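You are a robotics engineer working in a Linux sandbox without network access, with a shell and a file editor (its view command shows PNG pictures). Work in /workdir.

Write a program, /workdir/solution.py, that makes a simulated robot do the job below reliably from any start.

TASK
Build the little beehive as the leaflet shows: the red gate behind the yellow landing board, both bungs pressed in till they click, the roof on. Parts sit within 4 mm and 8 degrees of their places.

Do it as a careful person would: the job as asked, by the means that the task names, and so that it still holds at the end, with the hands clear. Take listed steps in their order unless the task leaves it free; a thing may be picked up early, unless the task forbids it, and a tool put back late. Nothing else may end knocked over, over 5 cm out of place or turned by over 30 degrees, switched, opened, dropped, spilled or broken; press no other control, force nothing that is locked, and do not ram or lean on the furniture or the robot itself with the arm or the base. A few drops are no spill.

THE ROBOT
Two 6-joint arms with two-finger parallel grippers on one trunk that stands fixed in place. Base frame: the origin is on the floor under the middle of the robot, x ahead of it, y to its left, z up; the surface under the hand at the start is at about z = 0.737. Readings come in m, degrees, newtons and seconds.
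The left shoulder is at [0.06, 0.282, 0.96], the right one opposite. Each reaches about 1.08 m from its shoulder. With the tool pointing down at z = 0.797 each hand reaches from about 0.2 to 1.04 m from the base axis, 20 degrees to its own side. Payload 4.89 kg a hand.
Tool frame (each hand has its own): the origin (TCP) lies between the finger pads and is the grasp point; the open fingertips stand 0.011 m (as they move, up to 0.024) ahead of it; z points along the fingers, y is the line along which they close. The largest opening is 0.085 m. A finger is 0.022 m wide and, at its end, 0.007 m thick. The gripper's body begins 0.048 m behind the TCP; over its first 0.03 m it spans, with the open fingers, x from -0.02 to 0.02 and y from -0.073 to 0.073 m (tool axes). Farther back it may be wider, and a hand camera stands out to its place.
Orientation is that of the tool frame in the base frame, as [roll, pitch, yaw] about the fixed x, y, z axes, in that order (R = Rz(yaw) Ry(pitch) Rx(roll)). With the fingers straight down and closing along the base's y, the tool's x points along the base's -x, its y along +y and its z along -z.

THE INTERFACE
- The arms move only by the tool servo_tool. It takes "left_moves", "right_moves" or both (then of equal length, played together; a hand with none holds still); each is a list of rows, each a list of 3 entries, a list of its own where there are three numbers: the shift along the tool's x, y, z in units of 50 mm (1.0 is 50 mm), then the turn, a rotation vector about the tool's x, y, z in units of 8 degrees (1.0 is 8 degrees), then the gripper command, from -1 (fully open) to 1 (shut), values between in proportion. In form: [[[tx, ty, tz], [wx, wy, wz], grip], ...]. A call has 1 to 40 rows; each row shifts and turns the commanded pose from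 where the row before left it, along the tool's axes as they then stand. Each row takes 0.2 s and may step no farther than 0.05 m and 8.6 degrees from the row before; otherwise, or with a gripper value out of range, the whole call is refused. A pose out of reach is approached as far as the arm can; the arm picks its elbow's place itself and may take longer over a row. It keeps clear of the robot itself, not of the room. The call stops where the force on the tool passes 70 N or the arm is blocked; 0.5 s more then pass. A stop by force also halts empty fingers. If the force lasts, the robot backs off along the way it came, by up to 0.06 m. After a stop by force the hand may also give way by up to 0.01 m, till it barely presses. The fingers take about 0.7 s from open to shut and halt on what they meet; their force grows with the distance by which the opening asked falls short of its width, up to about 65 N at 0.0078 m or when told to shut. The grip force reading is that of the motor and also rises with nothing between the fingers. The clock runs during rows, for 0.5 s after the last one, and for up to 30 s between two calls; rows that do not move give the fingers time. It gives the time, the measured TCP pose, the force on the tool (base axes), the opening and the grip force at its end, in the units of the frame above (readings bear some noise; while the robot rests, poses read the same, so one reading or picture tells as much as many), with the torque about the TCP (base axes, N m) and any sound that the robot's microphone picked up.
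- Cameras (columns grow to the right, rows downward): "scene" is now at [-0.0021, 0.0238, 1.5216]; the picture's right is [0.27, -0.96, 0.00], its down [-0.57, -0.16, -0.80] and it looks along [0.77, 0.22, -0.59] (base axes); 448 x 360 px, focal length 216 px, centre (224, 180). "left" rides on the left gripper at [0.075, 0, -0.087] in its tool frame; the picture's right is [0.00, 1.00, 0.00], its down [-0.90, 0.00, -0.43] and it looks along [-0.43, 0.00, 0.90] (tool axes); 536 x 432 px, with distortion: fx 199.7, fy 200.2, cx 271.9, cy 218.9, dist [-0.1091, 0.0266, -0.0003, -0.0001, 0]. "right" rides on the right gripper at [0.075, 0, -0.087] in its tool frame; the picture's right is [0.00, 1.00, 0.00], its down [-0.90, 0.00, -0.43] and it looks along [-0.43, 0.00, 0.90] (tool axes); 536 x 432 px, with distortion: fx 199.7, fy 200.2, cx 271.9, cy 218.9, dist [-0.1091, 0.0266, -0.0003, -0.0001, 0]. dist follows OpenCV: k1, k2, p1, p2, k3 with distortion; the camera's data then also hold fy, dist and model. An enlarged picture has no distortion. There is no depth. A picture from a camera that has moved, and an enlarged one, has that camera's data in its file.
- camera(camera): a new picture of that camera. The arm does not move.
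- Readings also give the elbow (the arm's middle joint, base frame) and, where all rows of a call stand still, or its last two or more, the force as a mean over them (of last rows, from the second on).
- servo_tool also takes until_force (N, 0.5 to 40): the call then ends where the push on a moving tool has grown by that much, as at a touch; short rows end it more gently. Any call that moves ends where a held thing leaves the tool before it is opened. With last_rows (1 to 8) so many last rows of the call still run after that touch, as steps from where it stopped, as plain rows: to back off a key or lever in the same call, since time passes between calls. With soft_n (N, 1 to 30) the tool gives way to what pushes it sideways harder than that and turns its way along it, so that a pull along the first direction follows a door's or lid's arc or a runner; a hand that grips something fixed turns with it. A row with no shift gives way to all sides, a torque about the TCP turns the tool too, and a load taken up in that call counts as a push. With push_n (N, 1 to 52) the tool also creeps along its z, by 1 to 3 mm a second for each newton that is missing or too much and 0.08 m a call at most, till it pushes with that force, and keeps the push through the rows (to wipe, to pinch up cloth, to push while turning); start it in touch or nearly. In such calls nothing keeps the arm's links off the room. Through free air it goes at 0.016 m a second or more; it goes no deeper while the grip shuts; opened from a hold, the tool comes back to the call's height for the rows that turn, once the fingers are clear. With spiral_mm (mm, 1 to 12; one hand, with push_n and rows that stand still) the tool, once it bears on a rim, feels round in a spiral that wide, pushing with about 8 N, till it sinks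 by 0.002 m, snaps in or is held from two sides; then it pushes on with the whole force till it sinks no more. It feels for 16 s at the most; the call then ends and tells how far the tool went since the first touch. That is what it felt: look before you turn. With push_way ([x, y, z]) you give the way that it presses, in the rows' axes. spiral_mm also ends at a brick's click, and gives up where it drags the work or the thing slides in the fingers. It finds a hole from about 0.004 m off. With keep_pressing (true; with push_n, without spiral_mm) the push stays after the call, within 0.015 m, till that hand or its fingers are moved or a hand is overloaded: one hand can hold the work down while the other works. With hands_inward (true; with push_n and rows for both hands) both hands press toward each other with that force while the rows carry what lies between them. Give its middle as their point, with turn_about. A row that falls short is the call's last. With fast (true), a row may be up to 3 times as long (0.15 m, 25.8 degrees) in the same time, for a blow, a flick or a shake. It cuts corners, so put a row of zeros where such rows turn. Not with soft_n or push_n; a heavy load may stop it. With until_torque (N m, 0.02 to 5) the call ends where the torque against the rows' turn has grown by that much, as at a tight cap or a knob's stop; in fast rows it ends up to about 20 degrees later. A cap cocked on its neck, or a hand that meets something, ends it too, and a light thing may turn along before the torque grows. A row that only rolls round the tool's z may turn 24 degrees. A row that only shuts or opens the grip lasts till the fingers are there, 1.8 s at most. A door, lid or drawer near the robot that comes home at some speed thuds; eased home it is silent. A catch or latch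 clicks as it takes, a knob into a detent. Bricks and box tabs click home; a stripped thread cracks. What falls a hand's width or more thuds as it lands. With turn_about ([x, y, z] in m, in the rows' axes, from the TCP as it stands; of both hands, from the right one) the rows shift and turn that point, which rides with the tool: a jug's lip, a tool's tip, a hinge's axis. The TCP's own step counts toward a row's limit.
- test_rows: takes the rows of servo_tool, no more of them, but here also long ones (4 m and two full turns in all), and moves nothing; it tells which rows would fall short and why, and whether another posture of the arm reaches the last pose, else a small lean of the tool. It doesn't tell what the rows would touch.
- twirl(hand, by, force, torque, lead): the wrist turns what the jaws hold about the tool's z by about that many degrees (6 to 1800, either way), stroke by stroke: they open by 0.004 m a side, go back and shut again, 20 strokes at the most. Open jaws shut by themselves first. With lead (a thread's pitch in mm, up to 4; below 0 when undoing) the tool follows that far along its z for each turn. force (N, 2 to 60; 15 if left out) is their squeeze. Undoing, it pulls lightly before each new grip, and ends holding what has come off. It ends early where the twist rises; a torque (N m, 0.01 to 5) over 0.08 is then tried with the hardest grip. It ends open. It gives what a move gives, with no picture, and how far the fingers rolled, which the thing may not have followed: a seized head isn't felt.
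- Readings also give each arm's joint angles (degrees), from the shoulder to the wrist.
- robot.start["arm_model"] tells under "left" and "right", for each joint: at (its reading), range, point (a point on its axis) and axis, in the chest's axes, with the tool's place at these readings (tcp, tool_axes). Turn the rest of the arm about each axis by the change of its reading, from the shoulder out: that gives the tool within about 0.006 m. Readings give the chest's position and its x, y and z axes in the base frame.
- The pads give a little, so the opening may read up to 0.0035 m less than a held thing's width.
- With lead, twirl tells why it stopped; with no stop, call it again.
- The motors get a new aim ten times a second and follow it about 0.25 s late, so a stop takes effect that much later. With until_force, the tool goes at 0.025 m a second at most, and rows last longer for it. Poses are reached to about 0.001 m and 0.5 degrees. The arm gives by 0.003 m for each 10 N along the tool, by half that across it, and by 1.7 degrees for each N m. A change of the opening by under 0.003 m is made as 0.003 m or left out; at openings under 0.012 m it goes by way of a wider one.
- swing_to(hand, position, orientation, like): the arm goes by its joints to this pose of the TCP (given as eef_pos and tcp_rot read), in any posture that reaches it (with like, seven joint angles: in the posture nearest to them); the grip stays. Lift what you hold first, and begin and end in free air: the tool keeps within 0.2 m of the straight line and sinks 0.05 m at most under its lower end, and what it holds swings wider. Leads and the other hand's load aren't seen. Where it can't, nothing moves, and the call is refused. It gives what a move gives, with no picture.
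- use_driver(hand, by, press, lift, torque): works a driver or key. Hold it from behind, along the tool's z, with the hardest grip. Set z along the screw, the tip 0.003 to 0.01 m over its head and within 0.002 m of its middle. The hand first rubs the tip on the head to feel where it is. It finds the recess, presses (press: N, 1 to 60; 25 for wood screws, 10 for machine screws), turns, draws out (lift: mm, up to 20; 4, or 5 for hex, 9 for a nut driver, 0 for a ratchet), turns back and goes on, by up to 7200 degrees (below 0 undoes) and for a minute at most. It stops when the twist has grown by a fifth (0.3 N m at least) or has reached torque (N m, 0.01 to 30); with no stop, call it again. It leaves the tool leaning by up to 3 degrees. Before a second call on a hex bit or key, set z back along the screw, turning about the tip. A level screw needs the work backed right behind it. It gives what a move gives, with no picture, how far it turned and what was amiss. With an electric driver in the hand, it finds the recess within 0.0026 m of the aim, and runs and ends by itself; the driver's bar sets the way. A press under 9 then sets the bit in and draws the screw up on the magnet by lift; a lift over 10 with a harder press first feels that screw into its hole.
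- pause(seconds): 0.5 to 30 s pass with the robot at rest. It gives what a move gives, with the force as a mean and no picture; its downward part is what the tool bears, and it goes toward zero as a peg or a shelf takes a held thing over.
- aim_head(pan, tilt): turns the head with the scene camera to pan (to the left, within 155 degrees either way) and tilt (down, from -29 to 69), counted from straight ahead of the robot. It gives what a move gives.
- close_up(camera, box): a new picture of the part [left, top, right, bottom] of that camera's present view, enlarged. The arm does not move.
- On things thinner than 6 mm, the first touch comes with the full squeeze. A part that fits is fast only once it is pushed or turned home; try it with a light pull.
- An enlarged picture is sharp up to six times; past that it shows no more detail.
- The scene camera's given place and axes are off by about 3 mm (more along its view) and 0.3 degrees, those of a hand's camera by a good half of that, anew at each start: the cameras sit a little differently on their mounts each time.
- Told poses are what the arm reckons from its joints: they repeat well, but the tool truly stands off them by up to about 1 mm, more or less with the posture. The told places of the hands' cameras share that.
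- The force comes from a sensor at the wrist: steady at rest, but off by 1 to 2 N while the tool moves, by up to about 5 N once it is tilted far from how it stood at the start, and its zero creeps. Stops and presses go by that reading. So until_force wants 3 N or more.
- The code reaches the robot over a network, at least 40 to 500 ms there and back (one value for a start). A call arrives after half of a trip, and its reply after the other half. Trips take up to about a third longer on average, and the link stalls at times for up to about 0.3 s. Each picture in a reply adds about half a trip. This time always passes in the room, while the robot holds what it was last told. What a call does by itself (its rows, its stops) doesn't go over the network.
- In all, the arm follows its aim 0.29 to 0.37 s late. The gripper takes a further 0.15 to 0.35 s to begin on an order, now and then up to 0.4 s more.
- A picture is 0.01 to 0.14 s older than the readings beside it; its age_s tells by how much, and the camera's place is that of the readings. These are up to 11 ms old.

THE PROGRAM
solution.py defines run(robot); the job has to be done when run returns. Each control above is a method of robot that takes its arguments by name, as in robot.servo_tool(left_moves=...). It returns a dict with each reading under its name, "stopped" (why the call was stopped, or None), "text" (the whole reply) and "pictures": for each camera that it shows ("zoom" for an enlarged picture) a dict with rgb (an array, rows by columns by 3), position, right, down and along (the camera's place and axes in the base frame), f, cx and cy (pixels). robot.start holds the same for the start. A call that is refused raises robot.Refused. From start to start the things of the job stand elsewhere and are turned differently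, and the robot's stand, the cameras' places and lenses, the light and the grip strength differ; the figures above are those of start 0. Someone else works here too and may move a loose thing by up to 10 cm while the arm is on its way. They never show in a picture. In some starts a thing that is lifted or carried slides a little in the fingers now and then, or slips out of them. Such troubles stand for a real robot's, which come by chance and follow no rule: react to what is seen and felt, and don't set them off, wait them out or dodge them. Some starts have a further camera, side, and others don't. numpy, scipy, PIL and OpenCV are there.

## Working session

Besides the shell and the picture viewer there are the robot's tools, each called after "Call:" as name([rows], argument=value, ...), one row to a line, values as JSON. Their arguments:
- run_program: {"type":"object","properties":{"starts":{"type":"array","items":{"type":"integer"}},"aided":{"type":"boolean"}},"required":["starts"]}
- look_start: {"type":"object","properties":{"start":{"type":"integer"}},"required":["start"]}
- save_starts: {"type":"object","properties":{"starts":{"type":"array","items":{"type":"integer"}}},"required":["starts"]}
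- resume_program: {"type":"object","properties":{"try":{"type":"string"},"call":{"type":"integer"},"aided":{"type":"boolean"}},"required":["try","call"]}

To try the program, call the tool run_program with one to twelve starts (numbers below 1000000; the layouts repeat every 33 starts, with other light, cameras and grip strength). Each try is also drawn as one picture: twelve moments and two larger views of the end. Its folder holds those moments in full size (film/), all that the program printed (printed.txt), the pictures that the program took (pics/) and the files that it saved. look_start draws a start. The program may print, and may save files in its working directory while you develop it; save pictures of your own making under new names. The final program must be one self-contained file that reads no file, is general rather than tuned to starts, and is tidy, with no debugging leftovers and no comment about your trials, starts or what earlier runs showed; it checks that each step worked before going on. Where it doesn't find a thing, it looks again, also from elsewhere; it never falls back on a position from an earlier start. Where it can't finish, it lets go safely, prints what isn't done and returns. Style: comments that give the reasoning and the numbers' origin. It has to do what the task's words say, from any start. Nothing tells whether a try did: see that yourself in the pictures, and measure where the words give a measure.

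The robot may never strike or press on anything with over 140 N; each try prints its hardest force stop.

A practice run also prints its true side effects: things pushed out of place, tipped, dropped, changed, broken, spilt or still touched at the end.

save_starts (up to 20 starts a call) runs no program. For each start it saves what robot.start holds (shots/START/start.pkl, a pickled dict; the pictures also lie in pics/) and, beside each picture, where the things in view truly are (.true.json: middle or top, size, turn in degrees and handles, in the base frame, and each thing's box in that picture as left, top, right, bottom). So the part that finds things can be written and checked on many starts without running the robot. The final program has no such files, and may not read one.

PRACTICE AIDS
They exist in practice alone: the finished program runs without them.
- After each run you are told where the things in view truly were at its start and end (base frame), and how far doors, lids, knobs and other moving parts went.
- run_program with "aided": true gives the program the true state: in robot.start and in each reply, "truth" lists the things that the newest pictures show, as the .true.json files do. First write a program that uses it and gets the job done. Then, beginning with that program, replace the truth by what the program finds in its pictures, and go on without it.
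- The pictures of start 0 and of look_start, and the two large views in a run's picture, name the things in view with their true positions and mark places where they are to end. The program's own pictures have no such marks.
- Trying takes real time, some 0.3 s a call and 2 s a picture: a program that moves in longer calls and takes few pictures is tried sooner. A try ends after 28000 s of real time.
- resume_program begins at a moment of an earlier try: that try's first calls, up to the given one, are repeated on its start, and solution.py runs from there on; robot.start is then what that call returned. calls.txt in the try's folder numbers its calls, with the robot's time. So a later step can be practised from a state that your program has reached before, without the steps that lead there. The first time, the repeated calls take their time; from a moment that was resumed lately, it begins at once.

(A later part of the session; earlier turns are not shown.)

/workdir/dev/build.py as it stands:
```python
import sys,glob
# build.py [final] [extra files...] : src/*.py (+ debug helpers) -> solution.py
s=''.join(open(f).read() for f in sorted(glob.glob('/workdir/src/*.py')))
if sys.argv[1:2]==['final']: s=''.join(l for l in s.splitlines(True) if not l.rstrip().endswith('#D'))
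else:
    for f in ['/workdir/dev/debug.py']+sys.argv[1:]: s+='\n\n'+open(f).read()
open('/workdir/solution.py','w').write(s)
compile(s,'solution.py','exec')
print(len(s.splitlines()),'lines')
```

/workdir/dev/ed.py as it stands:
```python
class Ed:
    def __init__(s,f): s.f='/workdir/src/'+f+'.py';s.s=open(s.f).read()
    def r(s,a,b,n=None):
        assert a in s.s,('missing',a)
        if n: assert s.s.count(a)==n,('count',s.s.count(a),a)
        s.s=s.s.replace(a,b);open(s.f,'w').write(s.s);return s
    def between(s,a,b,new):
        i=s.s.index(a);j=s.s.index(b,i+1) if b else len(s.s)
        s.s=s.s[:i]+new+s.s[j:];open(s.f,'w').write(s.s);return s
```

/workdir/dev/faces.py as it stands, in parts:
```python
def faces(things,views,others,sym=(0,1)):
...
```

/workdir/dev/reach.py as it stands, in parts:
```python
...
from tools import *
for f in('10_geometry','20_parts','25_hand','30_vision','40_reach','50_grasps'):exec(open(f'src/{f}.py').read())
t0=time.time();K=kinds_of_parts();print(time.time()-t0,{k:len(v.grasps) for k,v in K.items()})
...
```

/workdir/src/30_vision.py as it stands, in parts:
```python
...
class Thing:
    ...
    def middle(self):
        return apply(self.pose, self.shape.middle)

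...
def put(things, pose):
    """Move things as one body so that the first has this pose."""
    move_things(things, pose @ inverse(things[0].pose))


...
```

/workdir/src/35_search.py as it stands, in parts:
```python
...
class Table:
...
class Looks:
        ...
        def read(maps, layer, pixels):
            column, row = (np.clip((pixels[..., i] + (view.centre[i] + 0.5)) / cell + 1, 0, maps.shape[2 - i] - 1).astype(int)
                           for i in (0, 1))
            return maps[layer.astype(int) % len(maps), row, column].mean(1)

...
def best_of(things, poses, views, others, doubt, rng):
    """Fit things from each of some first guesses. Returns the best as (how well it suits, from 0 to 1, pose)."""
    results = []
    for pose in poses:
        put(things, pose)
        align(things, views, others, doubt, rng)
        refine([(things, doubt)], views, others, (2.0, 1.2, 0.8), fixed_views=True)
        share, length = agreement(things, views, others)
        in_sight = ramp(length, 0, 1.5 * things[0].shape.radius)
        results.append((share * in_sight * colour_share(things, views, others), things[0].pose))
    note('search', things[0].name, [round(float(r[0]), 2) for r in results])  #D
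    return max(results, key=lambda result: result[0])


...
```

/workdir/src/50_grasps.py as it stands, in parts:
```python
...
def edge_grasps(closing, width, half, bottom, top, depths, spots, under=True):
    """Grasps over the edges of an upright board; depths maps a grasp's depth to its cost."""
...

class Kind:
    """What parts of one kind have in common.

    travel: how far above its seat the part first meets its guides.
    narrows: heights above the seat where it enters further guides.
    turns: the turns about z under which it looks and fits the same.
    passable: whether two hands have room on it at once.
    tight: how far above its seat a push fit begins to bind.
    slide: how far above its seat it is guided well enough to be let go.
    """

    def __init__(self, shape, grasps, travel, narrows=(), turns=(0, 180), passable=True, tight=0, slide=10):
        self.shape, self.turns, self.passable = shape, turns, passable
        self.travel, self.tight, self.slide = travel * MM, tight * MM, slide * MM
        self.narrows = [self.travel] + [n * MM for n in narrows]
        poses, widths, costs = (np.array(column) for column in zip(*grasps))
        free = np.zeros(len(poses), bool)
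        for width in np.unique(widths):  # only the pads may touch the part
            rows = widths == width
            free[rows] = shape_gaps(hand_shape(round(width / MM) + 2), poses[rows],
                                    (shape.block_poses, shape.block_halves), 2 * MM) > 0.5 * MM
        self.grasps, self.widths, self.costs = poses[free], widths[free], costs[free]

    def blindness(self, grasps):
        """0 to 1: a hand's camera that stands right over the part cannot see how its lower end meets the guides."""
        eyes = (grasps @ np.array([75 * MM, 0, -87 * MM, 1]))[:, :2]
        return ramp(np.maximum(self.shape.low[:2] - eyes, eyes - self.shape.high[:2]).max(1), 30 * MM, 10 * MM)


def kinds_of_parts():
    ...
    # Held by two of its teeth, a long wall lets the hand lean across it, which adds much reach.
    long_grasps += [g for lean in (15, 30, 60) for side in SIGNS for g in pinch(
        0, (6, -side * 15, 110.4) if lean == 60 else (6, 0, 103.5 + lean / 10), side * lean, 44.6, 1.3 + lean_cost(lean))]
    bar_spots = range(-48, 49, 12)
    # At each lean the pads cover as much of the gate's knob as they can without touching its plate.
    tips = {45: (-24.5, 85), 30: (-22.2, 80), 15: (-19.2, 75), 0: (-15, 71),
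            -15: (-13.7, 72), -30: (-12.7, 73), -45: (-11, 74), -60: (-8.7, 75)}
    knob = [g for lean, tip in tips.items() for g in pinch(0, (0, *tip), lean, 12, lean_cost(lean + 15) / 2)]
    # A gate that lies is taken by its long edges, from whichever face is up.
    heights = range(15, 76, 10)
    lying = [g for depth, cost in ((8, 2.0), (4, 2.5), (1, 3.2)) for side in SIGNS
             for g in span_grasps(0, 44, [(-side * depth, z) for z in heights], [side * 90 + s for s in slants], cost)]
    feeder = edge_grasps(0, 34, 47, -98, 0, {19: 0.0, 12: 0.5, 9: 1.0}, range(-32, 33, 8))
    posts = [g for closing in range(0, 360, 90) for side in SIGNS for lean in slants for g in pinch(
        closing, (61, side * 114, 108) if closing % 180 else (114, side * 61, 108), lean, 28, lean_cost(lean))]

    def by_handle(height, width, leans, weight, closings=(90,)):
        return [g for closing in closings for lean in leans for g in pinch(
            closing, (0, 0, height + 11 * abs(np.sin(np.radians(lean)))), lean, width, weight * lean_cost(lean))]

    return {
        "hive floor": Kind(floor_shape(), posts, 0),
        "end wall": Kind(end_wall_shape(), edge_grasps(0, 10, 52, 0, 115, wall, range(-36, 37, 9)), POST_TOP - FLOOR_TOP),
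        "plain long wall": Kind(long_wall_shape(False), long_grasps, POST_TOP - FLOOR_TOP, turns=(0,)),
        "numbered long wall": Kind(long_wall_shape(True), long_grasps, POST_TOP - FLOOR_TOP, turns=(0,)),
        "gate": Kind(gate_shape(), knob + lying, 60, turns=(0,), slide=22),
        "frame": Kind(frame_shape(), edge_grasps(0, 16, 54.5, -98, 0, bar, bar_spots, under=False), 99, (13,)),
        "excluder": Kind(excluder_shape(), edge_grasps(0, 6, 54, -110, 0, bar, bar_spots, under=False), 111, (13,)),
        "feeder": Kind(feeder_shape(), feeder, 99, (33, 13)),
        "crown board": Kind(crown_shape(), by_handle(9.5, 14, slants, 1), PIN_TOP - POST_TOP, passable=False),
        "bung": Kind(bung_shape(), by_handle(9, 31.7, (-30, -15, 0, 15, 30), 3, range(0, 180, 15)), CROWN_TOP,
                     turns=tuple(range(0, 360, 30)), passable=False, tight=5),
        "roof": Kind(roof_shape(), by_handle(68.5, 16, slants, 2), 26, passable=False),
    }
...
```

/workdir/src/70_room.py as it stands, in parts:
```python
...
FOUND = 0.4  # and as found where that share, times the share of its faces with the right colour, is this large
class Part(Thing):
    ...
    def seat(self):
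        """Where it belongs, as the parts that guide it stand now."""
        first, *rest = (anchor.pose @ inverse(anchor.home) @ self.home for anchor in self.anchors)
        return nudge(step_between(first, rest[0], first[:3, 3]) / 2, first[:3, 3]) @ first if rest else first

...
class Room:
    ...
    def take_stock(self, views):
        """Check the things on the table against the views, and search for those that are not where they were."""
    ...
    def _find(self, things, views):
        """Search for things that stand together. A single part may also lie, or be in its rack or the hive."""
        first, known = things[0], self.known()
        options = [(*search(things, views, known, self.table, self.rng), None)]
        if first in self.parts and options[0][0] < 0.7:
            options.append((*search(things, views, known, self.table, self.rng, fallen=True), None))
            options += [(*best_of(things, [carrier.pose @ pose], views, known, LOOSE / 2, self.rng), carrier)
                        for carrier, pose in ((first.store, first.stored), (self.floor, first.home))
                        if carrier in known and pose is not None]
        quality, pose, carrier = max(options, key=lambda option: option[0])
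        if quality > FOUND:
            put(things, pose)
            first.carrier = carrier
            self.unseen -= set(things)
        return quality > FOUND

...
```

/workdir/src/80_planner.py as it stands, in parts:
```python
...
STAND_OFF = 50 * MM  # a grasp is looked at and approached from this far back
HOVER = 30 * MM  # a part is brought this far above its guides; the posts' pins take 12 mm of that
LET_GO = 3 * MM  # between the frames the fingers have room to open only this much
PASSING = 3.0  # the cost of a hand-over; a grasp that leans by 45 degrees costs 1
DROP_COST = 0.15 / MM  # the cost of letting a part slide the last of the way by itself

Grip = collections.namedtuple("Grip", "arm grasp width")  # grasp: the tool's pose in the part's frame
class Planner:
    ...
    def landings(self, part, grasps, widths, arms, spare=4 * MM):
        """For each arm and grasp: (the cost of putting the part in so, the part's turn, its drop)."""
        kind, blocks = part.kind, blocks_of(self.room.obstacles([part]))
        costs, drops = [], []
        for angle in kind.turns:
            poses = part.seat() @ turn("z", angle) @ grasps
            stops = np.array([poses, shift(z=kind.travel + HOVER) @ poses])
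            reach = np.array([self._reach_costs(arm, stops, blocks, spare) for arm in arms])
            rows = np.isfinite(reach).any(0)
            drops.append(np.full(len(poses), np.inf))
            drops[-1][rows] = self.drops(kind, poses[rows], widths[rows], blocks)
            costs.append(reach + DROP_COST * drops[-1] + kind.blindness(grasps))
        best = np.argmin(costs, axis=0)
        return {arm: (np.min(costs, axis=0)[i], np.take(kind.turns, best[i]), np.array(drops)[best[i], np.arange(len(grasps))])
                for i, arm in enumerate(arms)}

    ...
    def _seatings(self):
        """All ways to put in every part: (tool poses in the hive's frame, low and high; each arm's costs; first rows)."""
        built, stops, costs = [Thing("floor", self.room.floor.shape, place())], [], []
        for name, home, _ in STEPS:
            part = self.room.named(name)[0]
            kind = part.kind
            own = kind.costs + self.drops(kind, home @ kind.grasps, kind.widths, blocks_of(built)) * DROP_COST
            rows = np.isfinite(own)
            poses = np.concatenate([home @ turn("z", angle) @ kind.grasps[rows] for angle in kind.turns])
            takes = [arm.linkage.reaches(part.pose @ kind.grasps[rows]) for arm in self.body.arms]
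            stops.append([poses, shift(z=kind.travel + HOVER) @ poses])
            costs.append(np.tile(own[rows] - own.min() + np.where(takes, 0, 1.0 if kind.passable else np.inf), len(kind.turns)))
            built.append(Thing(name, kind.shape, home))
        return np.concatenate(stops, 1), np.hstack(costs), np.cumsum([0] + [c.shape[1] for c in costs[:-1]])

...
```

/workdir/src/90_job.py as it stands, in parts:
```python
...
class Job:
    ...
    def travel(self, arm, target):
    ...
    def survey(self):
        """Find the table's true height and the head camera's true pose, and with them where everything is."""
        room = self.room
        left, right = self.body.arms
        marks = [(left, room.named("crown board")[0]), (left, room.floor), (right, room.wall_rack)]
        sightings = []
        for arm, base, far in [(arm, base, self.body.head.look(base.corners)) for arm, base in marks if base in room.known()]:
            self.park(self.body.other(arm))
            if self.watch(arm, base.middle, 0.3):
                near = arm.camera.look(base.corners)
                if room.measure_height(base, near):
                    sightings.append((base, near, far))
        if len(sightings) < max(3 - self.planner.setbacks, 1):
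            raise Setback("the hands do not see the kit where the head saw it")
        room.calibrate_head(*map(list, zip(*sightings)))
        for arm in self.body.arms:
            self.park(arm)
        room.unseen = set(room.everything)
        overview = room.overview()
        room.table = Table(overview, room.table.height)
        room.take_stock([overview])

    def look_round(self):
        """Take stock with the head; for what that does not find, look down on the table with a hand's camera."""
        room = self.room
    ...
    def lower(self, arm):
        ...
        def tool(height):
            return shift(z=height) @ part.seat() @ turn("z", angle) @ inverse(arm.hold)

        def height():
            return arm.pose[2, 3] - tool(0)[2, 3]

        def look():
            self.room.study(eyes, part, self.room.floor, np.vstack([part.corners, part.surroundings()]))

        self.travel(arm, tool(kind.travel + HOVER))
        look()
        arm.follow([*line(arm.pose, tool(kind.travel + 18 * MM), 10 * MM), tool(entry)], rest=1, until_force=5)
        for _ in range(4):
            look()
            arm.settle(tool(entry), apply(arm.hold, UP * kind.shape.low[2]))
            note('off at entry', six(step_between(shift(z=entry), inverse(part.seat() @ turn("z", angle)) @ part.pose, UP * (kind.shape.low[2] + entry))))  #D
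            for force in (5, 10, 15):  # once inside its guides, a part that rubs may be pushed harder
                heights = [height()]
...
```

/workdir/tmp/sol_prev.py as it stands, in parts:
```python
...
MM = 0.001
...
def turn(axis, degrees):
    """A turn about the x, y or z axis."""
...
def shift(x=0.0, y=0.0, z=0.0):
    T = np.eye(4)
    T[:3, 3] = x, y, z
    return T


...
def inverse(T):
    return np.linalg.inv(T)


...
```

```bash
cd /workdir && cat > tmp/e.py <<'EOF'
exec(open('/workdir/dev/ed.py').read())
e=Ed('50_grasps')
e.r('''class Kind:
''','''HOVER = 30 * MM  # a part is brought this far above its guides; the posts' pins take 12 mm of that


class Kind:
''',1)
e.r('''    slide: how far above its seat it is guided well enough to be let go.
''','''    slide: how far above its seat it is guided well enough to be let go.
    before: how far in front of its seat it hovers, to keep off a wall behind it.
''',1)
e.r('tight=0, slide=10):','tight=0, slide=10, before=0):',1)
e.r('''        self.narrows = [self''','''        self.hover = shift(0, -before * MM, self.travel + HOVER)
        self.narrows = [self''',1)
e.r('''    feeder = edge_grasps''','''    lying += [(T, width, cost + 1) for T, width, cost in edge_grasps(90, 4, 22, 0, 90, {19: 0.0}, ())]
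    feeder = edge_grasps''',1)
e.r("# A gate that lies is taken by its long edges, from whichever face is up.","# A gate that lies is taken by its long edges, from whichever face is up; on edge, it is taken by its faces.")
e.r('turns=(0,), slide=22)','turns=(0,), slide=22, before=12)',1)
e=Ed('80_planner')
e.r('''HOVER = 30 * MM  # a part is brought this far above its guides; the posts' pins take 12 mm of that
''','',1)
e.r('''            poses = part.seat() @ turn("z", angle) @ grasps
            stops = np.array([poses, shift(z=kind.travel + HOVER) @ poses])
''','''            poses = part.seat() @ turn("z", angle) @ grasps
            stops = np.array([poses, part.seat() @ kind.hover @ turn("z", angle) @ grasps])
''',1)
e.r('stops.append([poses, shift(z=kind.travel + HOVER) @ poses])','stops.append([poses, kind.hover @ poses])',1)
e=Ed('90_job')
e.r('self.travel(arm, tool(kind.travel + HOVER))','self.travel(arm, part.seat() @ kind.hover @ turn("z", angle) @ inverse(arm.hold))',1)
EOF
python3 tmp/e.py; export OMP_NUM_THREADS=1; (python3 dev/mock.py 9 10 15 19 0 1 > tmp/a.txt 2>&1 &  python3 dev/mock.py 2 3 5 7 14 17 > tmp/b.txt 2>&1; wait); cat tmp/a.txt tmp/b.txt
```

```text
9 7s 0 L0.1 L0.1 L0.3 L2.6 LRL9.7 LRL8.5 RL3.5 L1.7 L1.2 L1.4 L1.4 L0.9 L2.1 RL4.9 RL4.2 L0.6 L0.3 L0.0 L0.2
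10 6s 0 L0.0 L0.4 L0.3 L0.5 L1.4 R1.6 R1.1 R1.2 R1.4 R0.8 R2.1 RL4.9 RL4.2 L0.6 L0.0 L0.3 L0.0
15 9s 0 mv(-30,20,27:4.8 b1) L0.0 L0.4 L0.3 L0.3 L1.2 L2.1 L1.6 L1.9 L1.9 L1.4 L2.2 RL4.9 RL4.4 L0.6 L0.0 L0.3 L0.6
19 5s 0 unseen gate's stand L0.0 L0.0 L0.3 L0.3 LR7.9 LR3.1 L1.6 L1.1 L1.1 L1.4 R1.0 R1.7 RL4.9 RL4.2 L0.6 L0.0 L0.0 L0.0
0 3s 0 L0.0 L0.1 L0.3 L0.3 L1.2 L1.7 L1.4 L1.4 R1.4 R0.8 R1.6 R1.1 L0.6 L0.0 L0.0 L0.0
1 5s 0 L0.0 L1.4 L0.3 L0.3 L1.2 L1.6 L1.1 L1.1 L1.1 L0.8 L1.7 RL4.9 RL4.2 L0.6 L0.0 L0.0 L0.0
2 3s 0 L0.4 R0.0 R0.3 L0.5 RL5.0 RL3.0 L1.6 L1.4 L1.4 L1.9 R1.0 R1.7 R1.1 L0.6 L0.0 L0.0 L0.0
3 4s 0 L0.0 R0.0 L0.3 L0.3 LR5.0 LR3.0 L1.6 L1.4 R1.4 R1.1 R0.5 R1.4 R1.1 L0.6 L0.0 L0.0 L0.0
5 4s 0 mv(0,0,9:3.6 b0) L0.1 L0.4 L3.0 L0.3 L1.2 L1.9 L1.9 L2.1 R2.1 R1.4 R2.2 RL5.0 RL4.6 L1.2 L0.3 L0.3 L2.0
7 3s 0 L0.0 L0.0 L0.3 L0.3 LR5.0 LR3.0 L1.6 L1.1 L1.1 R1.1 R0.5 R1.4 R1.1 L0.6 L0.0 L0.0 L0.0
14 4s 0 L0.0 R0.5 L0.5 L0.3 LR5.1 LR3.0 L2.1 R1.9 R1.9 R1.6 R0.9 R1.9 RL4.9 RL4.4 L0.8 L0.0 L0.3 L0.2
17 5s 0 mv(-40,-20,-27:3.5 b1) R0.1 R0.4 L0.3 L0.3 L1.2 R1.6 R1.1 R1.1 R1.1 R0.5 R1.6 R1.4 L0.6 L0.3 L0.3 L0.0
```

```bash
cd /workdir && cat > tmp/e.py <<'EOF'
exec(open('/workdir/dev/ed.py').read())
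e=Ed('70_room')
e.r('''        if quality > FOUND:
            put(things, pose)
            first.carrier''','''        put(things, pose)
        if quality > FOUND:
            first.carrier''',1)
e=Ed('90_job')
e.r('''        room.unseen = set(room.everything)
        overview = room.overview()
        room.table = Table(overview, room.table.height)
        room.take_stock([overview])
''','''        room.unseen = set(room.everything)
        room.table = Table(room.overview(), room.table.height)
        self.look_round()
''',1)
e.r('''        overview = room.overview()
        room.take_stock([overview])
        for x, y in itertools.product((0.85, 0.6), (0.15, 0.5, -0.15)):  # six views cover what the arms reach
            if room.unseen.isdisjoint([room.floor, *room.parts]):
                break
''','''        room.take_stock([room.overview()])
        likeliest = [thing.middle[:2] for thing in room.everything if thing in room.unseen and not thing.carrier]
        for x, y in [*likeliest, *itertools.product((0.85, 0.6), (0.15, 0.5, -0.15))]:  # these six cover the arms' reach
            if not room.unseen:
                break
''',1)
EOF
python3 tmp/e.py; python3 dev/build.py
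```

```text
2381 lines
```

Call:
run_program(starts=[2,5,19])

```text
start 2: the program ran to its end; ended at 782 s after 436 calls; force stops 0; side effects: none; picture: runs/013_start2/film.png
truly, at the start (base frame, m): hive floor middle [0.807, 0.178, 0.808], turned -166.0 degrees; end wall middle [0.684, -0.037, 0.803], turned -81.0 degrees; end wall middle [0.706, -0.172, 0.803], turned -81.0 degrees; plain long wall middle [0.65, -0.112, 0.803], turned -81.0 degrees; numbered long wall middle [0.602, -0.12, 0.803], turned -81.0 degrees; entrance gate middle [0.579, 0.181, 0.741], turned 107.0 degrees; wax frame middle [0.86, -0.003, 0.814], turned -77.0 degrees; wax frame middle [0.867, -0.036, 0.814], turned -77.0 degrees; wax frame middle [0.875, -0.069, 0.814], turned -77.0 degrees; wax frame middle [0.883, -0.103, 0.814], turned -77.0 degrees; wax frame middle [0.89, -0.136, 0.814], turned -77.0 degrees; queen excluder middle [0.898, -0.167, 0.808], turned -77.0 degrees; syrup feeder middle [0.907, -0.206, 0.814], turned -77.0 degrees; crown board middle [0.574, 0.54, 0.749], turned -78.0 degrees; hive roof middle [0.797, 0.515, 0.779], turned -87.0 degrees; cork bung middle [0.532, 0.274, 0.747], turned 144.0 degrees
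truly, at the end (base frame, m): hive floor middle [0.807, 0.178, 0.808], turned -166.0 degrees; end wall middle [0.922, 0.192, 0.813], turned -76.0 degrees; end wall middle [0.7, 0.136, 0.813], turned 104.0 degrees; plain long wall middle [0.827, 0.105, 0.813], turned -166.0 degrees; numbered long wall middle [0.796, 0.226, 0.813], turned -166.0 degrees; entrance gate middle [0.832, 0.249, 0.8], turned -166.0 degrees; wax frame middle [0.866, 0.176, 0.82], turned -166.0 degrees; wax frame middle [0.837, 0.169, 0.82], turned -166.0 degrees; wax frame middle [0.807, 0.163, 0.82], turned -166.0 degrees; wax frame middle [0.777, 0.155, 0.82], turned 14.0 degrees; queen excluder middle [0.756, 0.15, 0.814], turned 14.0 degrees; syrup feeder middle [0.734, 0.143, 0.82], turned 14.0 degrees; crown board middle [0.812, 0.163, 0.882], turned -166.0 degrees; hive roof middle [0.812, 0.162, 0.902], turned -166.0 degrees; cork bung middle [0.885, 0.181, 0.881], turned -50.0 degrees; cork bung middle [0.74, 0.145, 0.882], turned -63.0 degrees
Setback: the end wall slipped out of the fingers
Setback: the gate cannot be taken as planned
Setback: the excluder does not sit right
Setback: the bung does not sit right
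The hive is built.

start 5: the program ran to its end; ended at 552 s after 311 calls; force stops 0; side effects: none; picture: runs/013_start5/film.png
truly, at the start (base frame, m): hive floor middle [0.906, 0.151, 0.82], turned -96.0 degrees; end wall middle [0.73, -0.062, 0.814], turned -85.0 degrees; end wall middle [0.742, -0.198, 0.814], turned -85.0 degrees; plain long wall middle [0.691, -0.134, 0.814], turned -85.0 degrees; numbered long wall middle [0.643, -0.139, 0.814], turned -85.0 degrees; entrance gate middle [0.667, 0.071, 0.802], turned -105.0 degrees; wax frame middle [0.889, -0.064, 0.826], turned -81.0 degrees; wax frame middle [0.894, -0.098, 0.826], turned -81.0 degrees; wax frame middle [0.9, -0.131, 0.826], turned -81.0 degrees; wax frame middle [0.905, -0.165, 0.826], turned -81.0 degrees; wax frame middle [0.911, -0.199, 0.826], turned -81.0 degrees; queen excluder middle [0.916, -0.23, 0.82], turned -81.0 degrees; syrup feeder middle [0.923, -0.27, 0.826], turned -81.0 degrees; crown board middle [0.71, 0.418, 0.761], turned -90.0 degrees; hive roof middle [0.907, 0.473, 0.79], turned -89.0 degrees; cork bung middle [0.76, 0.185, 0.759], turned -97.0 degrees
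truly, at the end (base frame, m): hive floor middle [0.903, 0.149, 0.82], turned -88.0 degrees; end wall middle [0.916, 0.263, 0.825], turned 2.0 degrees; end wall middle [0.921, 0.036, 0.825], turned 2.0 degrees; plain long wall middle [0.98, 0.152, 0.824], turned -88.0 degrees; numbered long wall middle [0.853, 0.149, 0.824], turned -88.0 degrees; entrance gate middle [0.839, 0.188, 0.812], turned -88.0 degrees; wax frame middle [0.917, 0.237, 0.832], turned -89.0 degrees; wax frame middle [0.918, 0.207, 0.832], turned -88.0 degrees; wax frame middle [0.916, 0.175, 0.832], turned -88.0 degrees; wax frame middle [0.919, 0.145, 0.832], turned -88.0 degrees; wax frame middle [0.92, 0.114, 0.832], turned -88.0 degrees; queen excluder middle [0.921, 0.093, 0.826], turned -88.0 degrees; syrup feeder middle [0.923, -0.27, 0.826], turned -81.0 degrees; crown board middle [0.71, 0.418, 0.761], turned -90.0 degrees; hive roof middle [0.907, 0.473, 0.79], turned -89.0 degrees; cork bung middle [0.76, 0.185, 0.759], turned -97.0 degrees
Setback: the excluder does not sit right
Setback: no arm can bring the feeder to its place
Setback: no arm can bring the feeder to its place
Setback: no arm can bring the feeder to its place
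Setback: no arm can bring the feeder to its place
Setback: no arm can bring the feeder to its place
Setback: no arm can bring the feeder to its place
Setback: no arm can bring the feeder to its place
Setback: no arm can bring the feeder to its place
Stopped: 8 attempts failed. Not done: feeder, crown board, bung, bung, roof

start 19: the program ran to its end; ended at 602 s after 359 calls; force stops 0; side effects: none; picture: runs/013_start19/film.png
truly, at the start (base frame, m): hive floor middle [0.753, 0.283, 0.804], turned -79.0 degrees; end wall middle [0.687, 0.006, 0.798], turned -85.0 degrees; end wall middle [0.7, -0.129, 0.798], turned -85.0 degrees; plain long wall middle [0.649, -0.066, 0.798], turned -85.0 degrees; numbered long wall middle [0.6, -0.07, 0.798], turned -85.0 degrees; entrance gate middle [0.557, 0.196, 0.758], turned 36.0 degrees; wax frame middle [0.792, 0.078, 0.81], turned -50.0 degrees; wax frame middle [0.813, 0.052, 0.81], turned -50.0 degrees; wax frame middle [0.835, 0.026, 0.81], turned -50.0 degrees; wax frame middle [0.857, 0.0, 0.81], turned -50.0 degrees; wax frame middle [0.879, -0.026, 0.81], turned -50.0 degrees; queen excluder middle [0.899, -0.051, 0.804], turned -50.0 degrees; syrup feeder middle [0.925, -0.082, 0.81], turned -50.0 degrees; crown board middle [0.575, 0.557, 0.745], turned -79.0 degrees; hive roof middle [0.777, 0.619, 0.774], turned -84.0 degrees; cork bung middle [0.578, 0.368, 0.743], turned 25.0 degrees
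truly, at the end (base frame, m): hive floor middle [0.753, 0.283, 0.804], turned -79.0 degrees; end wall middle [0.746, 0.397, 0.809], turned -169.0 degrees; end wall middle [0.789, 0.174, 0.809], turned -169.0 degrees; plain long wall middle [0.827, 0.298, 0.808], turned -79.0 degrees; numbered long wall middle [0.703, 0.274, 0.808], turned -79.0 degrees; entrance gate middle [0.683, 0.311, 0.796], turned -79.0 degrees; wax frame middle [0.751, 0.372, 0.816], turned -79.0 degrees; wax frame middle [0.755, 0.341, 0.816], turned -79.0 degrees; wax frame middle [0.762, 0.311, 0.816], turned -79.0 degrees; wax frame middle [0.767, 0.281, 0.816], turned -79.0 degrees; wax frame middle [0.774, 0.251, 0.816], turned -79.0 degrees; queen excluder middle [0.778, 0.23, 0.81], turned -79.0 degrees; syrup feeder middle [0.925, -0.082, 0.81], turned -50.0 degrees; crown board middle [0.575, 0.557, 0.745], turned -79.0 degrees; hive roof middle [0.777, 0.619, 0.774], turned -84.0 degrees; cork bung middle [0.578, 0.368, 0.743], turned 25.0 degrees
Setback: the gate is not where it was
Setback: the gate is not where it was
Setback: the gate is not where it was
Setback: the gate is not where it was
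Setback: the gate cannot be taken as planned
Setback: no arm can bring the feeder to its place
Setback: no arm can bring the feeder to its place
Setback: no arm can bring the feeder to its place
Setback: no arm can bring the feeder to its place
Setback: no arm can bring the feeder to its place
Setback: no arm can bring the feeder to its place
Setback: no arm can bring the feeder to its place
Setback: no arm can bring the feeder to its place
Stopped: 8 attempts failed. Not done: feeder, crown board, bung, bung, roof
```

```bash
cd /workdir; cat > dev/lg.sh <<'EOF'
#!/bin/bash
# lg.sh run from to [all]
f=$(ls -d /workdir/runs/$1)/log.txt
if [ -n "$4" ]; then flt='1'; else flt='!/  mv/ || /TOUCH|stopped|short|push_n|heard|left the|slid/'; fi
sed -n "/===== $2 /,/===== $3 /p" $f | grep -v ' lock ' | awk "$flt" | sed 's/ view .*//; s/sd ([^)]*)//' | cut -c1-${W:-200}
EOF
chmod +x dev/lg.sh; dev/lg.sh 013_start2 0 2 all
```

```text
[35|22] ===== 0 end wall
[35|22] route end wall 0.47 [('left', 'tcp 0 12 114 z 0.0 -0.5 -0.9 x 0 1 -0')]
[49|22]   mv l 18  [677.8  -1.6 904.1] (0.5 -0.2 1.2 | -0.18 -0.12 0.12) F [ 0.1  0.2 -0.1] w 34.4  
[49|23] snap 5 study end wall [0.89 0.86]  dpart (-0.0 0.8 -0.1 | -0.06 0.02 0.06) dbase (0.2 0.6 -0.1 | -0.04 -0.00 -0.00)
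[52|23]   mv l 3 {'until_force': 6} [679.1  -9.4 888. ] (0.4 0.0 0.8 | -0.13 0.17 -0.00) F [-0.3  0.  -0.6] w 34.4  
[54|23]   mv l 4 {'until_force': 5} [681.5 -25.3 860. ] (-0.1 -0.0 -0.3 | 0.00 0.00 -0.00) F [ 0.  -0.2 -0.4] w 34.4  
[56|23]   mv l 3  [681.5 -25.3 859.9]  F [ 0.3  0.1 -0.5] w 9.9  
[62|23]   mv l 10 {'until_force': 12} [681.3 -25.8 990.1] (-0.2 -0.5 0.0 | -0.00 -0.00 0.10) F [ 0.  -0.1 -1.5] w 9.9  
[65|23]   mv l 12  [ 917.9  201.7 1016.1] (0.5 -0.7 1.4 | 0.30 -0.24 0.07) F [ 0.2 -0.3 -0.7] w 9.9  
[65|23] snap 6 study end wall [0.93 0.82]  dhold (-0.1 -0.2 0.8 | -0.10 0.08 -0.09) dbase (0.1 0.0 0.1 | -0.00 0.04 -0.06)
[67|23]   mv l 4 {'until_force': 5} [917.6 203.1 990.3] (-0.1 0.3 -0.0 | -0.36 0.28 0.13) F [-0.3 -0.1 -0.9] w 9.9  
[67|23] snap 7 study end wall [0.95 0.85]  dhold (-0.1 0.0 0.2 | -0.04 0.12 -0.12) dbase (0.2 0.1 0.0 | -0.01 0.04 -0.02)
[69|23]   mv l 2  [917.4 203.1 990.5] (-0.4 -0.1 0.1 | 0.02 -0.22 -0.18) F [-0.5 -0.2 -1.3] w 9.9  
[69|23] off at entry (-0.1 -0.1 0.2 | -0.03 -0.22 -0.18)
[76|23]   mv l 32 {'until_force': 5} [917.7 203.4 872.3] (0.3 0.3 0.9 | -0.00 -0.00 -0.00) F [-0.2  0.2 -0.7] w 9.9  
[76|23] lowered to 1.9 drop 1.0000000000000027
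[78|23]   mv l 3  [917.8 203.4 872.4]  F [-0.1  0.1 -0.2] w 12.7  
[80|23]   mv l 7  [917.7 203.5 916.7] (-0.1 0.1 -0.7 | 0.10 0.02 0.00) F [ 0.   0.  -1.2] w 12.7  
[80|24] snap 8 study end wall [0.94 0.92]  dpart (0.1 1.3 -0.1 | 0.07 0.04 -0.03) dbase (0.0 0.1 -0.0 | 0.03 0.01 0.07)
[80|24] seated (-0.3 -1.0 -0.0 | -0.05 -0.02 -0.10)
[80|24] ===== 1 end wall
[80|24] route end wall 0.11 [('left', 'tcp 0 6 114 z 0.0 -0.3 -1.0 x 0 1 -0')]
[84|24]   mv l 15  [ 702.1 -152.   908.9] (-0.6 0.6 0.5 | 0.02 -0.08 -0.12) F [ 0.2  0.2 -0.3] w 33.5  
[84|24] snap 9 study end wall [0.94 0.92]  dpart (-0.1 -0.3 -0.3 | -0.17 -0.09 0.15) dbase (-0.2 -0.2 -0.0 | 0.00 -0.03 0.05)
[86|24]   mv l 3 {'until_force': 6} [ 703.2 -157.7  891.1] (0.0 -0.3 0.4 | 0.16 0.08 -0.32) F [-0.5  0.1  0. ] w 33.5  
[88|24]   mv l 2  [ 703.3 -157.5  889.9] (0.1 -0.1 -0.8 | -0.32 -0.10 0.31) F [0.1 0.1 0.1] w 33.5  
[89|24]   mv l 2  [ 703.1 -157.7  891. ] (-0.1 -0.3 0.3 | 0.16 0.08 0.28) F [ 0.1  0.1 -0.3] w 33.5  
[91|24]   mv l 4 {'until_force': 5} [ 704.3 -165.   860.2] (-0.2 0.9 0.1 | 0.00 -0.00 0.00) F [ 0.4  0.4 -0.1] w 33.5  
[93|24]   mv l 3  [ 704.3 -165.   860.2]  F [0.6 0.4 0.1] w 9.9  
[95|24]   mv l 10 {'until_force': 12} [ 704.1 -165.3  902.7] (-0.3 -0.3 -87.9 | -0.02 0.10 0.07) F [-0.1  0.1 -0.7] w 0.0 stopped in row 3 (left hand): the held thing left the tool; the commanded pose
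[95|24] SETBACK the end wall slipped out of the fingers
[100|24]   mv l 22  [ 500.3  549.7 1169.4] (0.3 -0.3 -0.6 | -0.31 -0.21 -0.14) F [ 0.1 -0.4  0.3] w 0.0  
[100|24] still frame rack 0.67 4.79
[100|25] search end wall [0.06, 0.39, 0.11, 0.43, 0.34, 0.23]
[100|26] search end wall [0.45, 0.46, 0.12, 0.46, 0.05, 0.46]
[100|26] search end wall [0.87]
[100|26] search end wall [0.0]
[100|26] snap 10 stock
[100|26] route end wall 0.11 [('left', 'tcp 0 6 114 z 0.0 -0.3 -1.0 x 0 1 -0')]
[107|26]   mv l 22  [ 702.6 -149.2  903.6] (0.5 1.0 -4.2 | 0.26 0.32 -0.10) F [0.  0.4 0. ] w 34.1  
[107|26] snap 11 study end wall [0.94 0.91]  dpart (-0.7 0.5 0.3 | 0.21 0.20 0.41) dbase (-0.0 -0.1 0.0 | 0.00 -0.03 -0.00)
[109|26]   mv l 2 {'until_force': 6} [ 702.6 -154.4  890.9] (0.1 0.3 0.1 | 0.06 0.12 -0.00) F [-0.2  0.   0. ] w 34.1  
[112|26]   mv l 4 {'until_force': 5} [ 704.4 -162.2  860.6] (0.4 0.4 0.6 | -0.00 -0.00 -0.00) F [-0.2  0.2  0. ] w 34.1  
[114|26]   mv l 3  [ 704.4 -162.2  860.6]  F [-0.1 -0.1  0. ] w 9.9  
[120|26]   mv l 10 {'until_force': 12} [ 703.8 -162.3  990.5] (-0.6 -0.1 -0.5 | -0.00 -0.00 -0.00) F [-0.1 -0.1 -1.1] w 9.9  
[126|26]   mv l 29  [ 699.4  128.6 1015.2] (-1.6 -0.7 0.1 | 0.09 -0.46 0.02) F [-0.7 -0.4  0.3] w 9.9  
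[126|27] snap 12 study end wall [1.   0.89]  dhold (-0.1 0.1 0.7 | -0.02 -0.01 -0.20) dbase (-0.0 -0.6 0.0 | 0.03 0.01 -0.04)
[129|27]   mv l 4 {'until_force': 5} [700.9 129.2 990.5] (-0.2 0.6 -0.3 | -0.09 0.04 0.32) F [-0.4  0.   0.4] w 9.9  
[129|27] snap 13 study end wall [0.97 0.9 ]  dhold (-0.0 -0.0 0.0 | -0.03 0.02 0.00) dbase (-0.1 0.2 -0.1 | 0.03 0.03 0.00)
[129|27] off at entry (0.2 -0.2 0.1 | 0.10 -0.04 0.26)
[136|27]   mv l 32 {'until_force': 5} [700.9 128.8 871.5] (-0.0 -0.3 -0.2 | -0.00 -0.00 0.00) F [0.  0.2 0.2] w 9.9  
[136|27] lowered to 0.8 drop 1.0000000000000027
[138|27]   mv l 3  [700.9 128.8 871.6]  F [-0.1  0.1  0.8] w 12.7  
[140|27]   mv l 7  [700.9 128.9 916.4] (-0.0 0.1 -0.2 | 0.00 0.00 -0.00) F [-0.4  0.1 -0.2] w 12.7  
[140|27] snap 14 study end wall [1.   0.95]  dpart (-0.6 -0.4 -0.0 | -0.30 0.79 0.20) dbase (0.5 0.1 0.1 | 0.03 0.04 0.02)
[140|27] seated (1.2 0.2 -0.2 | 0.14 -0.81 0.19)
[140|27] ===== 2 plain long wall
```

View /workdir/runs/013_start2/film.png

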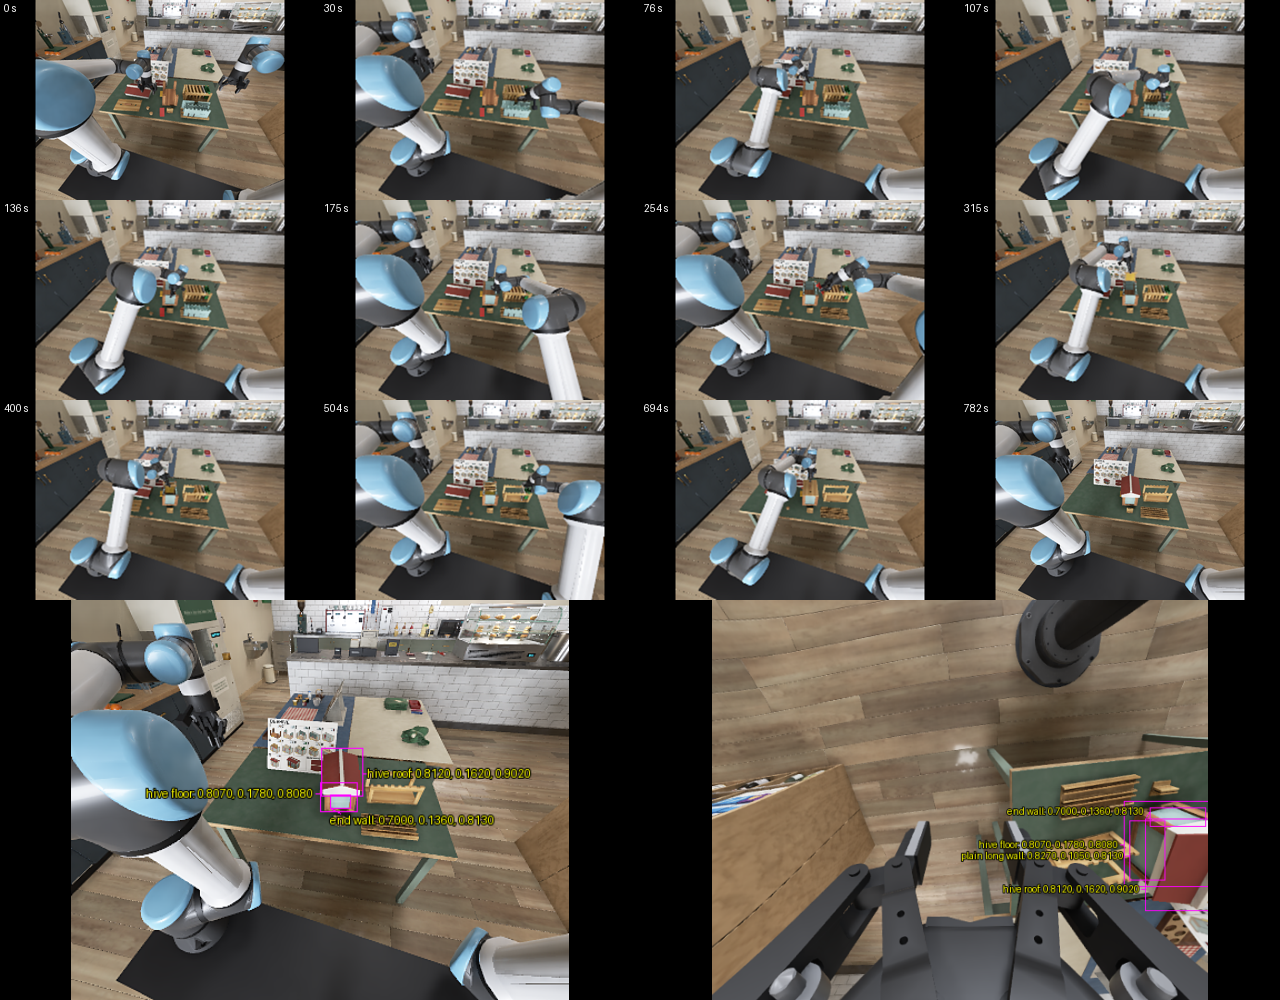

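```bash
cd /workdir && dev/lg.sh 013_start2 4 5 all; dev/lg.sh 013_start2 10 11;  dev/lg.sh 013_start2 13 15
```

```text
[218|31] ===== 4 gate
[218|31] route gate 5.0 [('right', 'tcp 0 14 25 z 0.0 -1.0 0.0 x 0 0 1'), ('left', 'tcp 0 -20 95 z 0.0 0.3 -1.0 x 0 -1 -0')]
[222|31]   mv l 14  [ 499.6  550.4 1168.6] (-0.4 0.4 -1.4 | -0.37 0.06 -0.08) F [-0.1 -0.4 -0.2] w 13.3  
[229|31]   mv r 28  [539.1 167.8 810.7] (1.1 -1.0 -2.2 | -0.19 0.03 -0.03) F [ 0.1 -1.2 -1. ] w 67.9  
[229|31] snap 23 study gate [0.98]  dpart (5.7 1.7 -5.7 | 0.67 -0.96 0.19)
[229|31] SETBACK the gate cannot be taken as planned
[235|31]   mv r 28  [ 499.8 -550.  1169.8] (-0.2 -0.0 -0.2 | 0.11 -0.23 0.08) F [ 0.5  0.3 -0.3] w 67.9  
[235|31] still frame rack 0.67 4.79
[235|32] snap 24 stock
[235|32] route gate 5.11 [('right', 'tcp 0 13 51 z 0.0 -1.0 -0.3 x 0 0 -1'), ('left', 'tcp 0 -20 95 z 0.0 0.3 -1.0 x 0 -1 -0')]
[241|32]   mv r 23  [578.9 180.6 813.2] (0.2 -0.1 -0.9 | 0.08 0.23 -0.35) F [ 0.5 -0.4 -0.5] w 58.0  
[241|32] snap 25 study gate [0.93]  dpart (-0.2 -0.0 -0.1 | -0.67 0.97 0.02)
[243|32]   mv r 3 {'until_force': 6} [578.9 180.2 796.2] (-0.7 -1.2 0.1 | 0.16 -0.30 0.17) F [ 0.   0.1 -1. ] w 58.0  
[244|32]   mv r 2  [580.2 181.9 795.8] (0.6 0.5 -0.2 | 0.01 0.18 0.17) F [-0.4  0.   0.1] w 58.0  
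[246|32]   mv r 4 {'until_force': 5} [579.5 181.7 764.3] (-0.2 0.1 0.5 | -0.00 -0.00 0.00) F [ 0.2 -0.1 -0.3] w 58.0  
[248|32]   mv r 3  [579.5 181.7 764.4]  F [ 0.  -0.3 -0.1] w 44.0  
[250|32]   mv r 3 {'until_force': 12} [579.5 181.6 788.7] (0.0 -0.1 -0.7 | -0.00 -0.00 0.00) F [ 0.9  0.4 -0.9] w 44.0  
[250|32] route gate 3.0 [('right', 'tcp -0 13 51 z 0.0 -1.0 -0.3 x 0 0 -1'), ('left', 'tcp 0 -20 95 z 0.0 0.3 -1.0 x 0 -1 -0')]
[254|32]   mv r 16  [ 599.6   36.8 1056. ] (-0.4 1.9 1.5 | -0.40 0.13 -0.31) F [-0.3  2.   1.7] w 44.0  
[258|32]   mv l 15  [ 601.   126.9 1106.5] (0.9 0.6 -1.5 | 0.37 -0.10 0.25) F [-0.3  0.7 -1.7] w 30.1  
[258|32] snap 26 study gate [0.95]  dhold (0.9 -0.2 0.5 | -0.49 -0.91 0.24)
[260|32]   mv l 3 {'until_force': 6} [ 600.5  112.1 1097.1] (0.4 0.2 0.9 | -0.06 -0.15 -0.37) F [-0.1  0.8 -1.8] w 30.1  
[261|32]   mv l 2  [ 600.4  112.1 1096.2] (0.3 0.2 -0.0 | -0.17 0.32 0.11) F [-0.1  0.7 -1.7] w 30.1  
[262|32]   mv l 2  [ 599.3  111.7 1096.2] (-0.8 -0.2 -0.0 | -0.06 -0.21 0.21) F [-0.3  0.3 -1.4] w 30.1  
[264|32]   mv l 2  [ 600.4  111.1 1096.1] (0.1 -0.6 -0.1 | 0.00 0.00 -0.00) F [-0.1  0.3 -1.4] w 30.1  
[265|32]   mv l 2  [ 600.1  112.1 1096. ] (0.7 -0.0 -0.1 | 0.00 0.00 -0.00) F [-0.2  0.3 -1.4] w 30.1  
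[267|32]   mv l 4 {'until_force': 5} [ 598.9   88.4 1074.2] (-1.1 -0.0 -0.3 | -0.00 0.07 -0.07) F [-0.2  0.2 -1.4] w 30.1  
[269|32]   mv l 3  [ 599.5   88.4 1074.3]  F [ 1.2  0.4 -1.3] w 12.1  
[271|32]   mv r 3  [ 599.3   36.9 1055.6]  F [0.2 2.  2. ] w 62.3  
[272|32]   mv r 5  [ 599.5    3.7 1093.1] (0.3 -0.1 0.0 | 0.00 -0.00 -0.00) F [-0.2  2.3  2.1] w 62.3  
[276|32]   mv r 16  [ 501.  -550.3 1168.9] (1.0 -0.3 -1.1 | 0.01 -0.29 0.08) F [ 0.6  0.4 -0.9] w 62.3  
[281|32]   mv l 21  [825.2 269.6 941.6] (0.4 0.3 0.1 | -0.07 0.02 -0.11) F [ 0.2 -0.1  0. ] w 12.1  
[281|33] snap 27 study gate [0.93 0.87]  dhold (-0.0 -0.7 -1.6 | -0.45 0.00 -0.19) dbase (0.2 0.6 -0.1 | -0.00 -0.01 0.04)
[284|33]   mv l 4 {'until_force': 5} [828.  258.5 915.3] (0.2 0.1 0.6 | 0.14 -0.01 0.10) F [-0.2 -0.1  0. ] w 12.1  
[284|33] snap 28 study gate [0.91 0.91]  dhold (0.0 0.0 0.2 | -0.05 -0.07 0.26) dbase (-0.0 -0.4 0.0 | 0.01 0.01 -0.03)
[284|33] off at entry (-0.5 -0.2 0.1 | -0.08 0.20 -0.21)
[290|33]   mv l 21 {'until_force': 5} [827.3 258.1 850.2] (-0.7 -0.3 -0.9 | 0.00 0.00 0.00) F [ 0.1  0.  -0.3] w 12.1  
[290|33] lowered to 0.1 drop 0.99999999999998
[292|33]   mv l 3  [827.3 258.1 850.2]  F [-0.1  0.1  0. ] w 15.5  
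[294|33]   mv l 7  [827.3 258.4 894.6] (0.0 0.3 -0.6 | 0.00 0.00 -0.00) F [-0.1 -0.1 -0.7] w 15.5  
[294|34] snap 29 study gate [0.95 0.91]  dpart (-0.5 0.6 -0.0 | -0.20 -0.37 -0.65) dbase (-0.3 0.1 0.1 | 0.01 0.01 0.00)
[294|34] seated (0.7 -0.3 0.2 | 0.34 0.24 -0.66)
[294|34] ===== 5 frame
[498|53] ===== 10 excluder
[498|53] route excluder 1.69 [('right', 'tcp 0 -12 13 z 0.0 0.5 -0.9 x 0 -1 -1')]
[504|53] snap 50 study excluder [0.88 0.76]  dpart (-0.6 0.0 0.3 | -0.01 0.06 -0.02) dbase (-0.2 0.1 -0.2 | -0.04 -0.06 0.01)
[521|54] snap 51 study excluder [0.9  0.83]  dhold (-0.6 0.2 -1.4 | -0.08 0.18 -0.15) dbase (0.7 -0.1 0.1 | 0.03 0.04 -0.02)
[525|56] snap 52 study excluder [0.89 0.83]  dhold (0.0 -0.0 0.1 | 0.09 -0.07 0.02) dbase (-0.0 0.1 0.1 | 0.00 0.03 -0.01)
[525|56] off at entry (0.0 0.2 0.2 | 0.04 0.08 0.10)
[533|56] lowered to 9.0 drop 8.5
[537|57] snap 53 study excluder [0.97 0.88]  dpart (1.7 0.8 0.8 | 0.35 -2.02 0.08) dbase (-0.1 -0.0 0.1 | 0.00 0.02 0.02)
[537|57] seated (-3.0 -0.1 0.5 | 0.15 2.03 0.17)
[537|57] SETBACK the excluder does not sit right
[543|57] snap 54 stock
[547|59] snap 55 study excluder [0.94 0.89]  dpart (-0.9 -0.5 0.6 | -0.76 -0.37 -0.51) dbase (-0.9 0.3 0.2 | 0.01 0.03 0.03)
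[547|59] seated (-2.9 0.6 0.8 | 1.01 2.22 -0.36)
[547|59] ===== 11 feeder
[641|68] ===== 13 bung
[641|68] route bung 0.0 [('left', 'tcp 0 0 32 z 0.0 -0.0 -1.0 x 0 -1 0')]
[647|68] snap 65 study bung [0.99]  dpart (1.1 -0.1 -0.5 | -0.06 -0.17 -0.66)
[667|69] snap 66 study bung [0.75 0.92]  dhold (0.0 1.0 0.8 | 2.87 0.68 -0.99) dbase (0.7 0.4 0.1 | -0.02 0.08 0.08)
[670|69] snap 67 study bung [0.87 0.93]  dhold (0.5 -0.1 0.3 | -0.11 -1.90 -0.66) dbase (0.1 -0.0 0.2 | -0.02 0.08 0.01)
[674|69] off at entry (-0.8 0.4 -0.7 | -0.02 -0.16 -0.17)
[676|69]   mv l 8 {'until_force': 5} [883.6 180.  910.1] (-0.4 -0.4 5.7 | -0.00 -0.00 -0.00) F [ 0.1 -0.3  1.3] w 31.3 stopped in row 8 (left hand): TOUCH; the commanded pose now lies on the row's lin
[676|69] lowered to 6.7 drop 1.0000000000000027
[680|70] snap 68 study bung [0.84 0.93]  dpart (0.2 -0.2 6.8 | 2.36 -2.66 -1.49) dbase (0.2 -0.1 0.5 | -0.01 0.10 -0.03)
[680|70] seated (-0.7 0.3 5.9 | -1.58 3.36 -1.43)
[687|70]   mv l 13 {'until_force': 4} [883.3 181.4 920.7] (-0.5 0.4 2.8 | 0.08 -0.12 0.06) F [0.2 0.2 1.5] w 0.0 stopped in row 13 (left hand): TOUCH; the commanded pose now lies on the row's line, as
[689|70]   mv l 8 {'push_n': 15} [883.8 181.6 919.3]  F [-2.2  0.7 14. ] w 0.0  
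[692|70]   mv l 8 {'push_n': 30} [883.7 181.6 917.5]  F [-1.9  1.7 29.2] w 0.0  
[694|70]   mv l 8 {'push_n': 42} [883.7 181.4 913.4]  F [-4.4  2.1 42.9] w 0.0  heard: snap
[696|71] snap 69 study bung [0.81 0.94]  dpart (0.5 -0.8 -6.0 | -2.42 2.60 -0.04) dbase (0.4 0.2 0.2 | -0.03 0.10 0.06)
[696|71] seated (-0.7 1.2 -0.1 | 0.17 0.37 -1.53)
[696|71] ===== 14 bung
[696|71] route bung 0.0 [('left', 'tcp 0 0 32 z 0.0 -0.0 -1.0 x 0 -1 0')]
[700|71] snap 70 study bung [0.99]  dpart (0.5 0.5 -0.5 | 0.82 0.11 -0.52)
[712|72] snap 71 study bung [0.9  0.94]  dhold (-0.3 -0.6 0.5 | -1.53 -1.00 0.98) dbase (-1.7 -0.3 0.7 | -0.02 0.11 -0.17)
[714|72] snap 72 study bung [0.92 0.92]  dhold (0.0 -0.0 -0.1 | -0.09 0.02 0.73) dbase (0.1 0.0 0.3 | -0.01 0.06 -0.04)
[718|72] off at entry (-0.5 0.2 0.0 | -0.28 0.02 0.21)
[721|72]   mv l 9 {'until_force': 5} [739.9 144.9 909.2] (-0.2 0.1 5.6 | -0.00 -0.00 -0.00) F [0.2 0.1 0.4] w 31.9 stopped in row 8 (left hand): TOUCH; the commanded pose now lies on the row's line, a
[721|72] lowered to 6.6 drop 1.0000000000000027
[724|73] snap 73 study bung [0.91 0.91]  dpart (0.5 -0.1 6.9 | -1.32 0.42 -0.36) dbase (-0.1 -0.0 0.5 | 0.01 0.01 -0.00)
[724|73] seated (-2.9 1.2 5.2 | 1.14 -0.67 -0.18)
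[724|73] SETBACK the bung does not sit right
[729|73] snap 74 stock
[733|74] snap 75 study bung [0.9  0.91]  dpart (-0.8 -0.4 0.4 | 0.04 -0.10 0.33) dbase (0.7 0.2 -0.6 | -0.02 -0.04 0.06)
[733|74] seated (-1.4 1.3 6.2 | 1.10 -0.60 0.09)
[740|74]   mv l 13 {'until_force': 4} [738.8 144.1 921.3] (0.3 -0.2 4.1 | 0.02 -0.20 0.06) F [0.1 0.  0.4] w 0.0 stopped in row 12 (left hand): TOUCH; the commanded pose now lies on the row's line, as
[742|74]   mv l 8 {'push_n': 15} [738.7 143.7 919.6]  F [-2.   0.6 14.1] w 0.0  
[744|74]   mv l 8 {'push_n': 30} [738.9 143.6 914.3]  F [-6.   2.3 26.8] w 0.0  heard: snap
[746|75] snap 76 study bung [0.93 0.94]  dpart (-0.5 0.2 -5.6 | 1.89 2.09 -0.38) dbase (0.6 -0.1 -0.0 | 0.01 0.03 -0.04)
[746|75] seated (-0.6 1.0 0.5 | -1.23 -2.15 -0.22)
[746|75] ===== 15 roof
```

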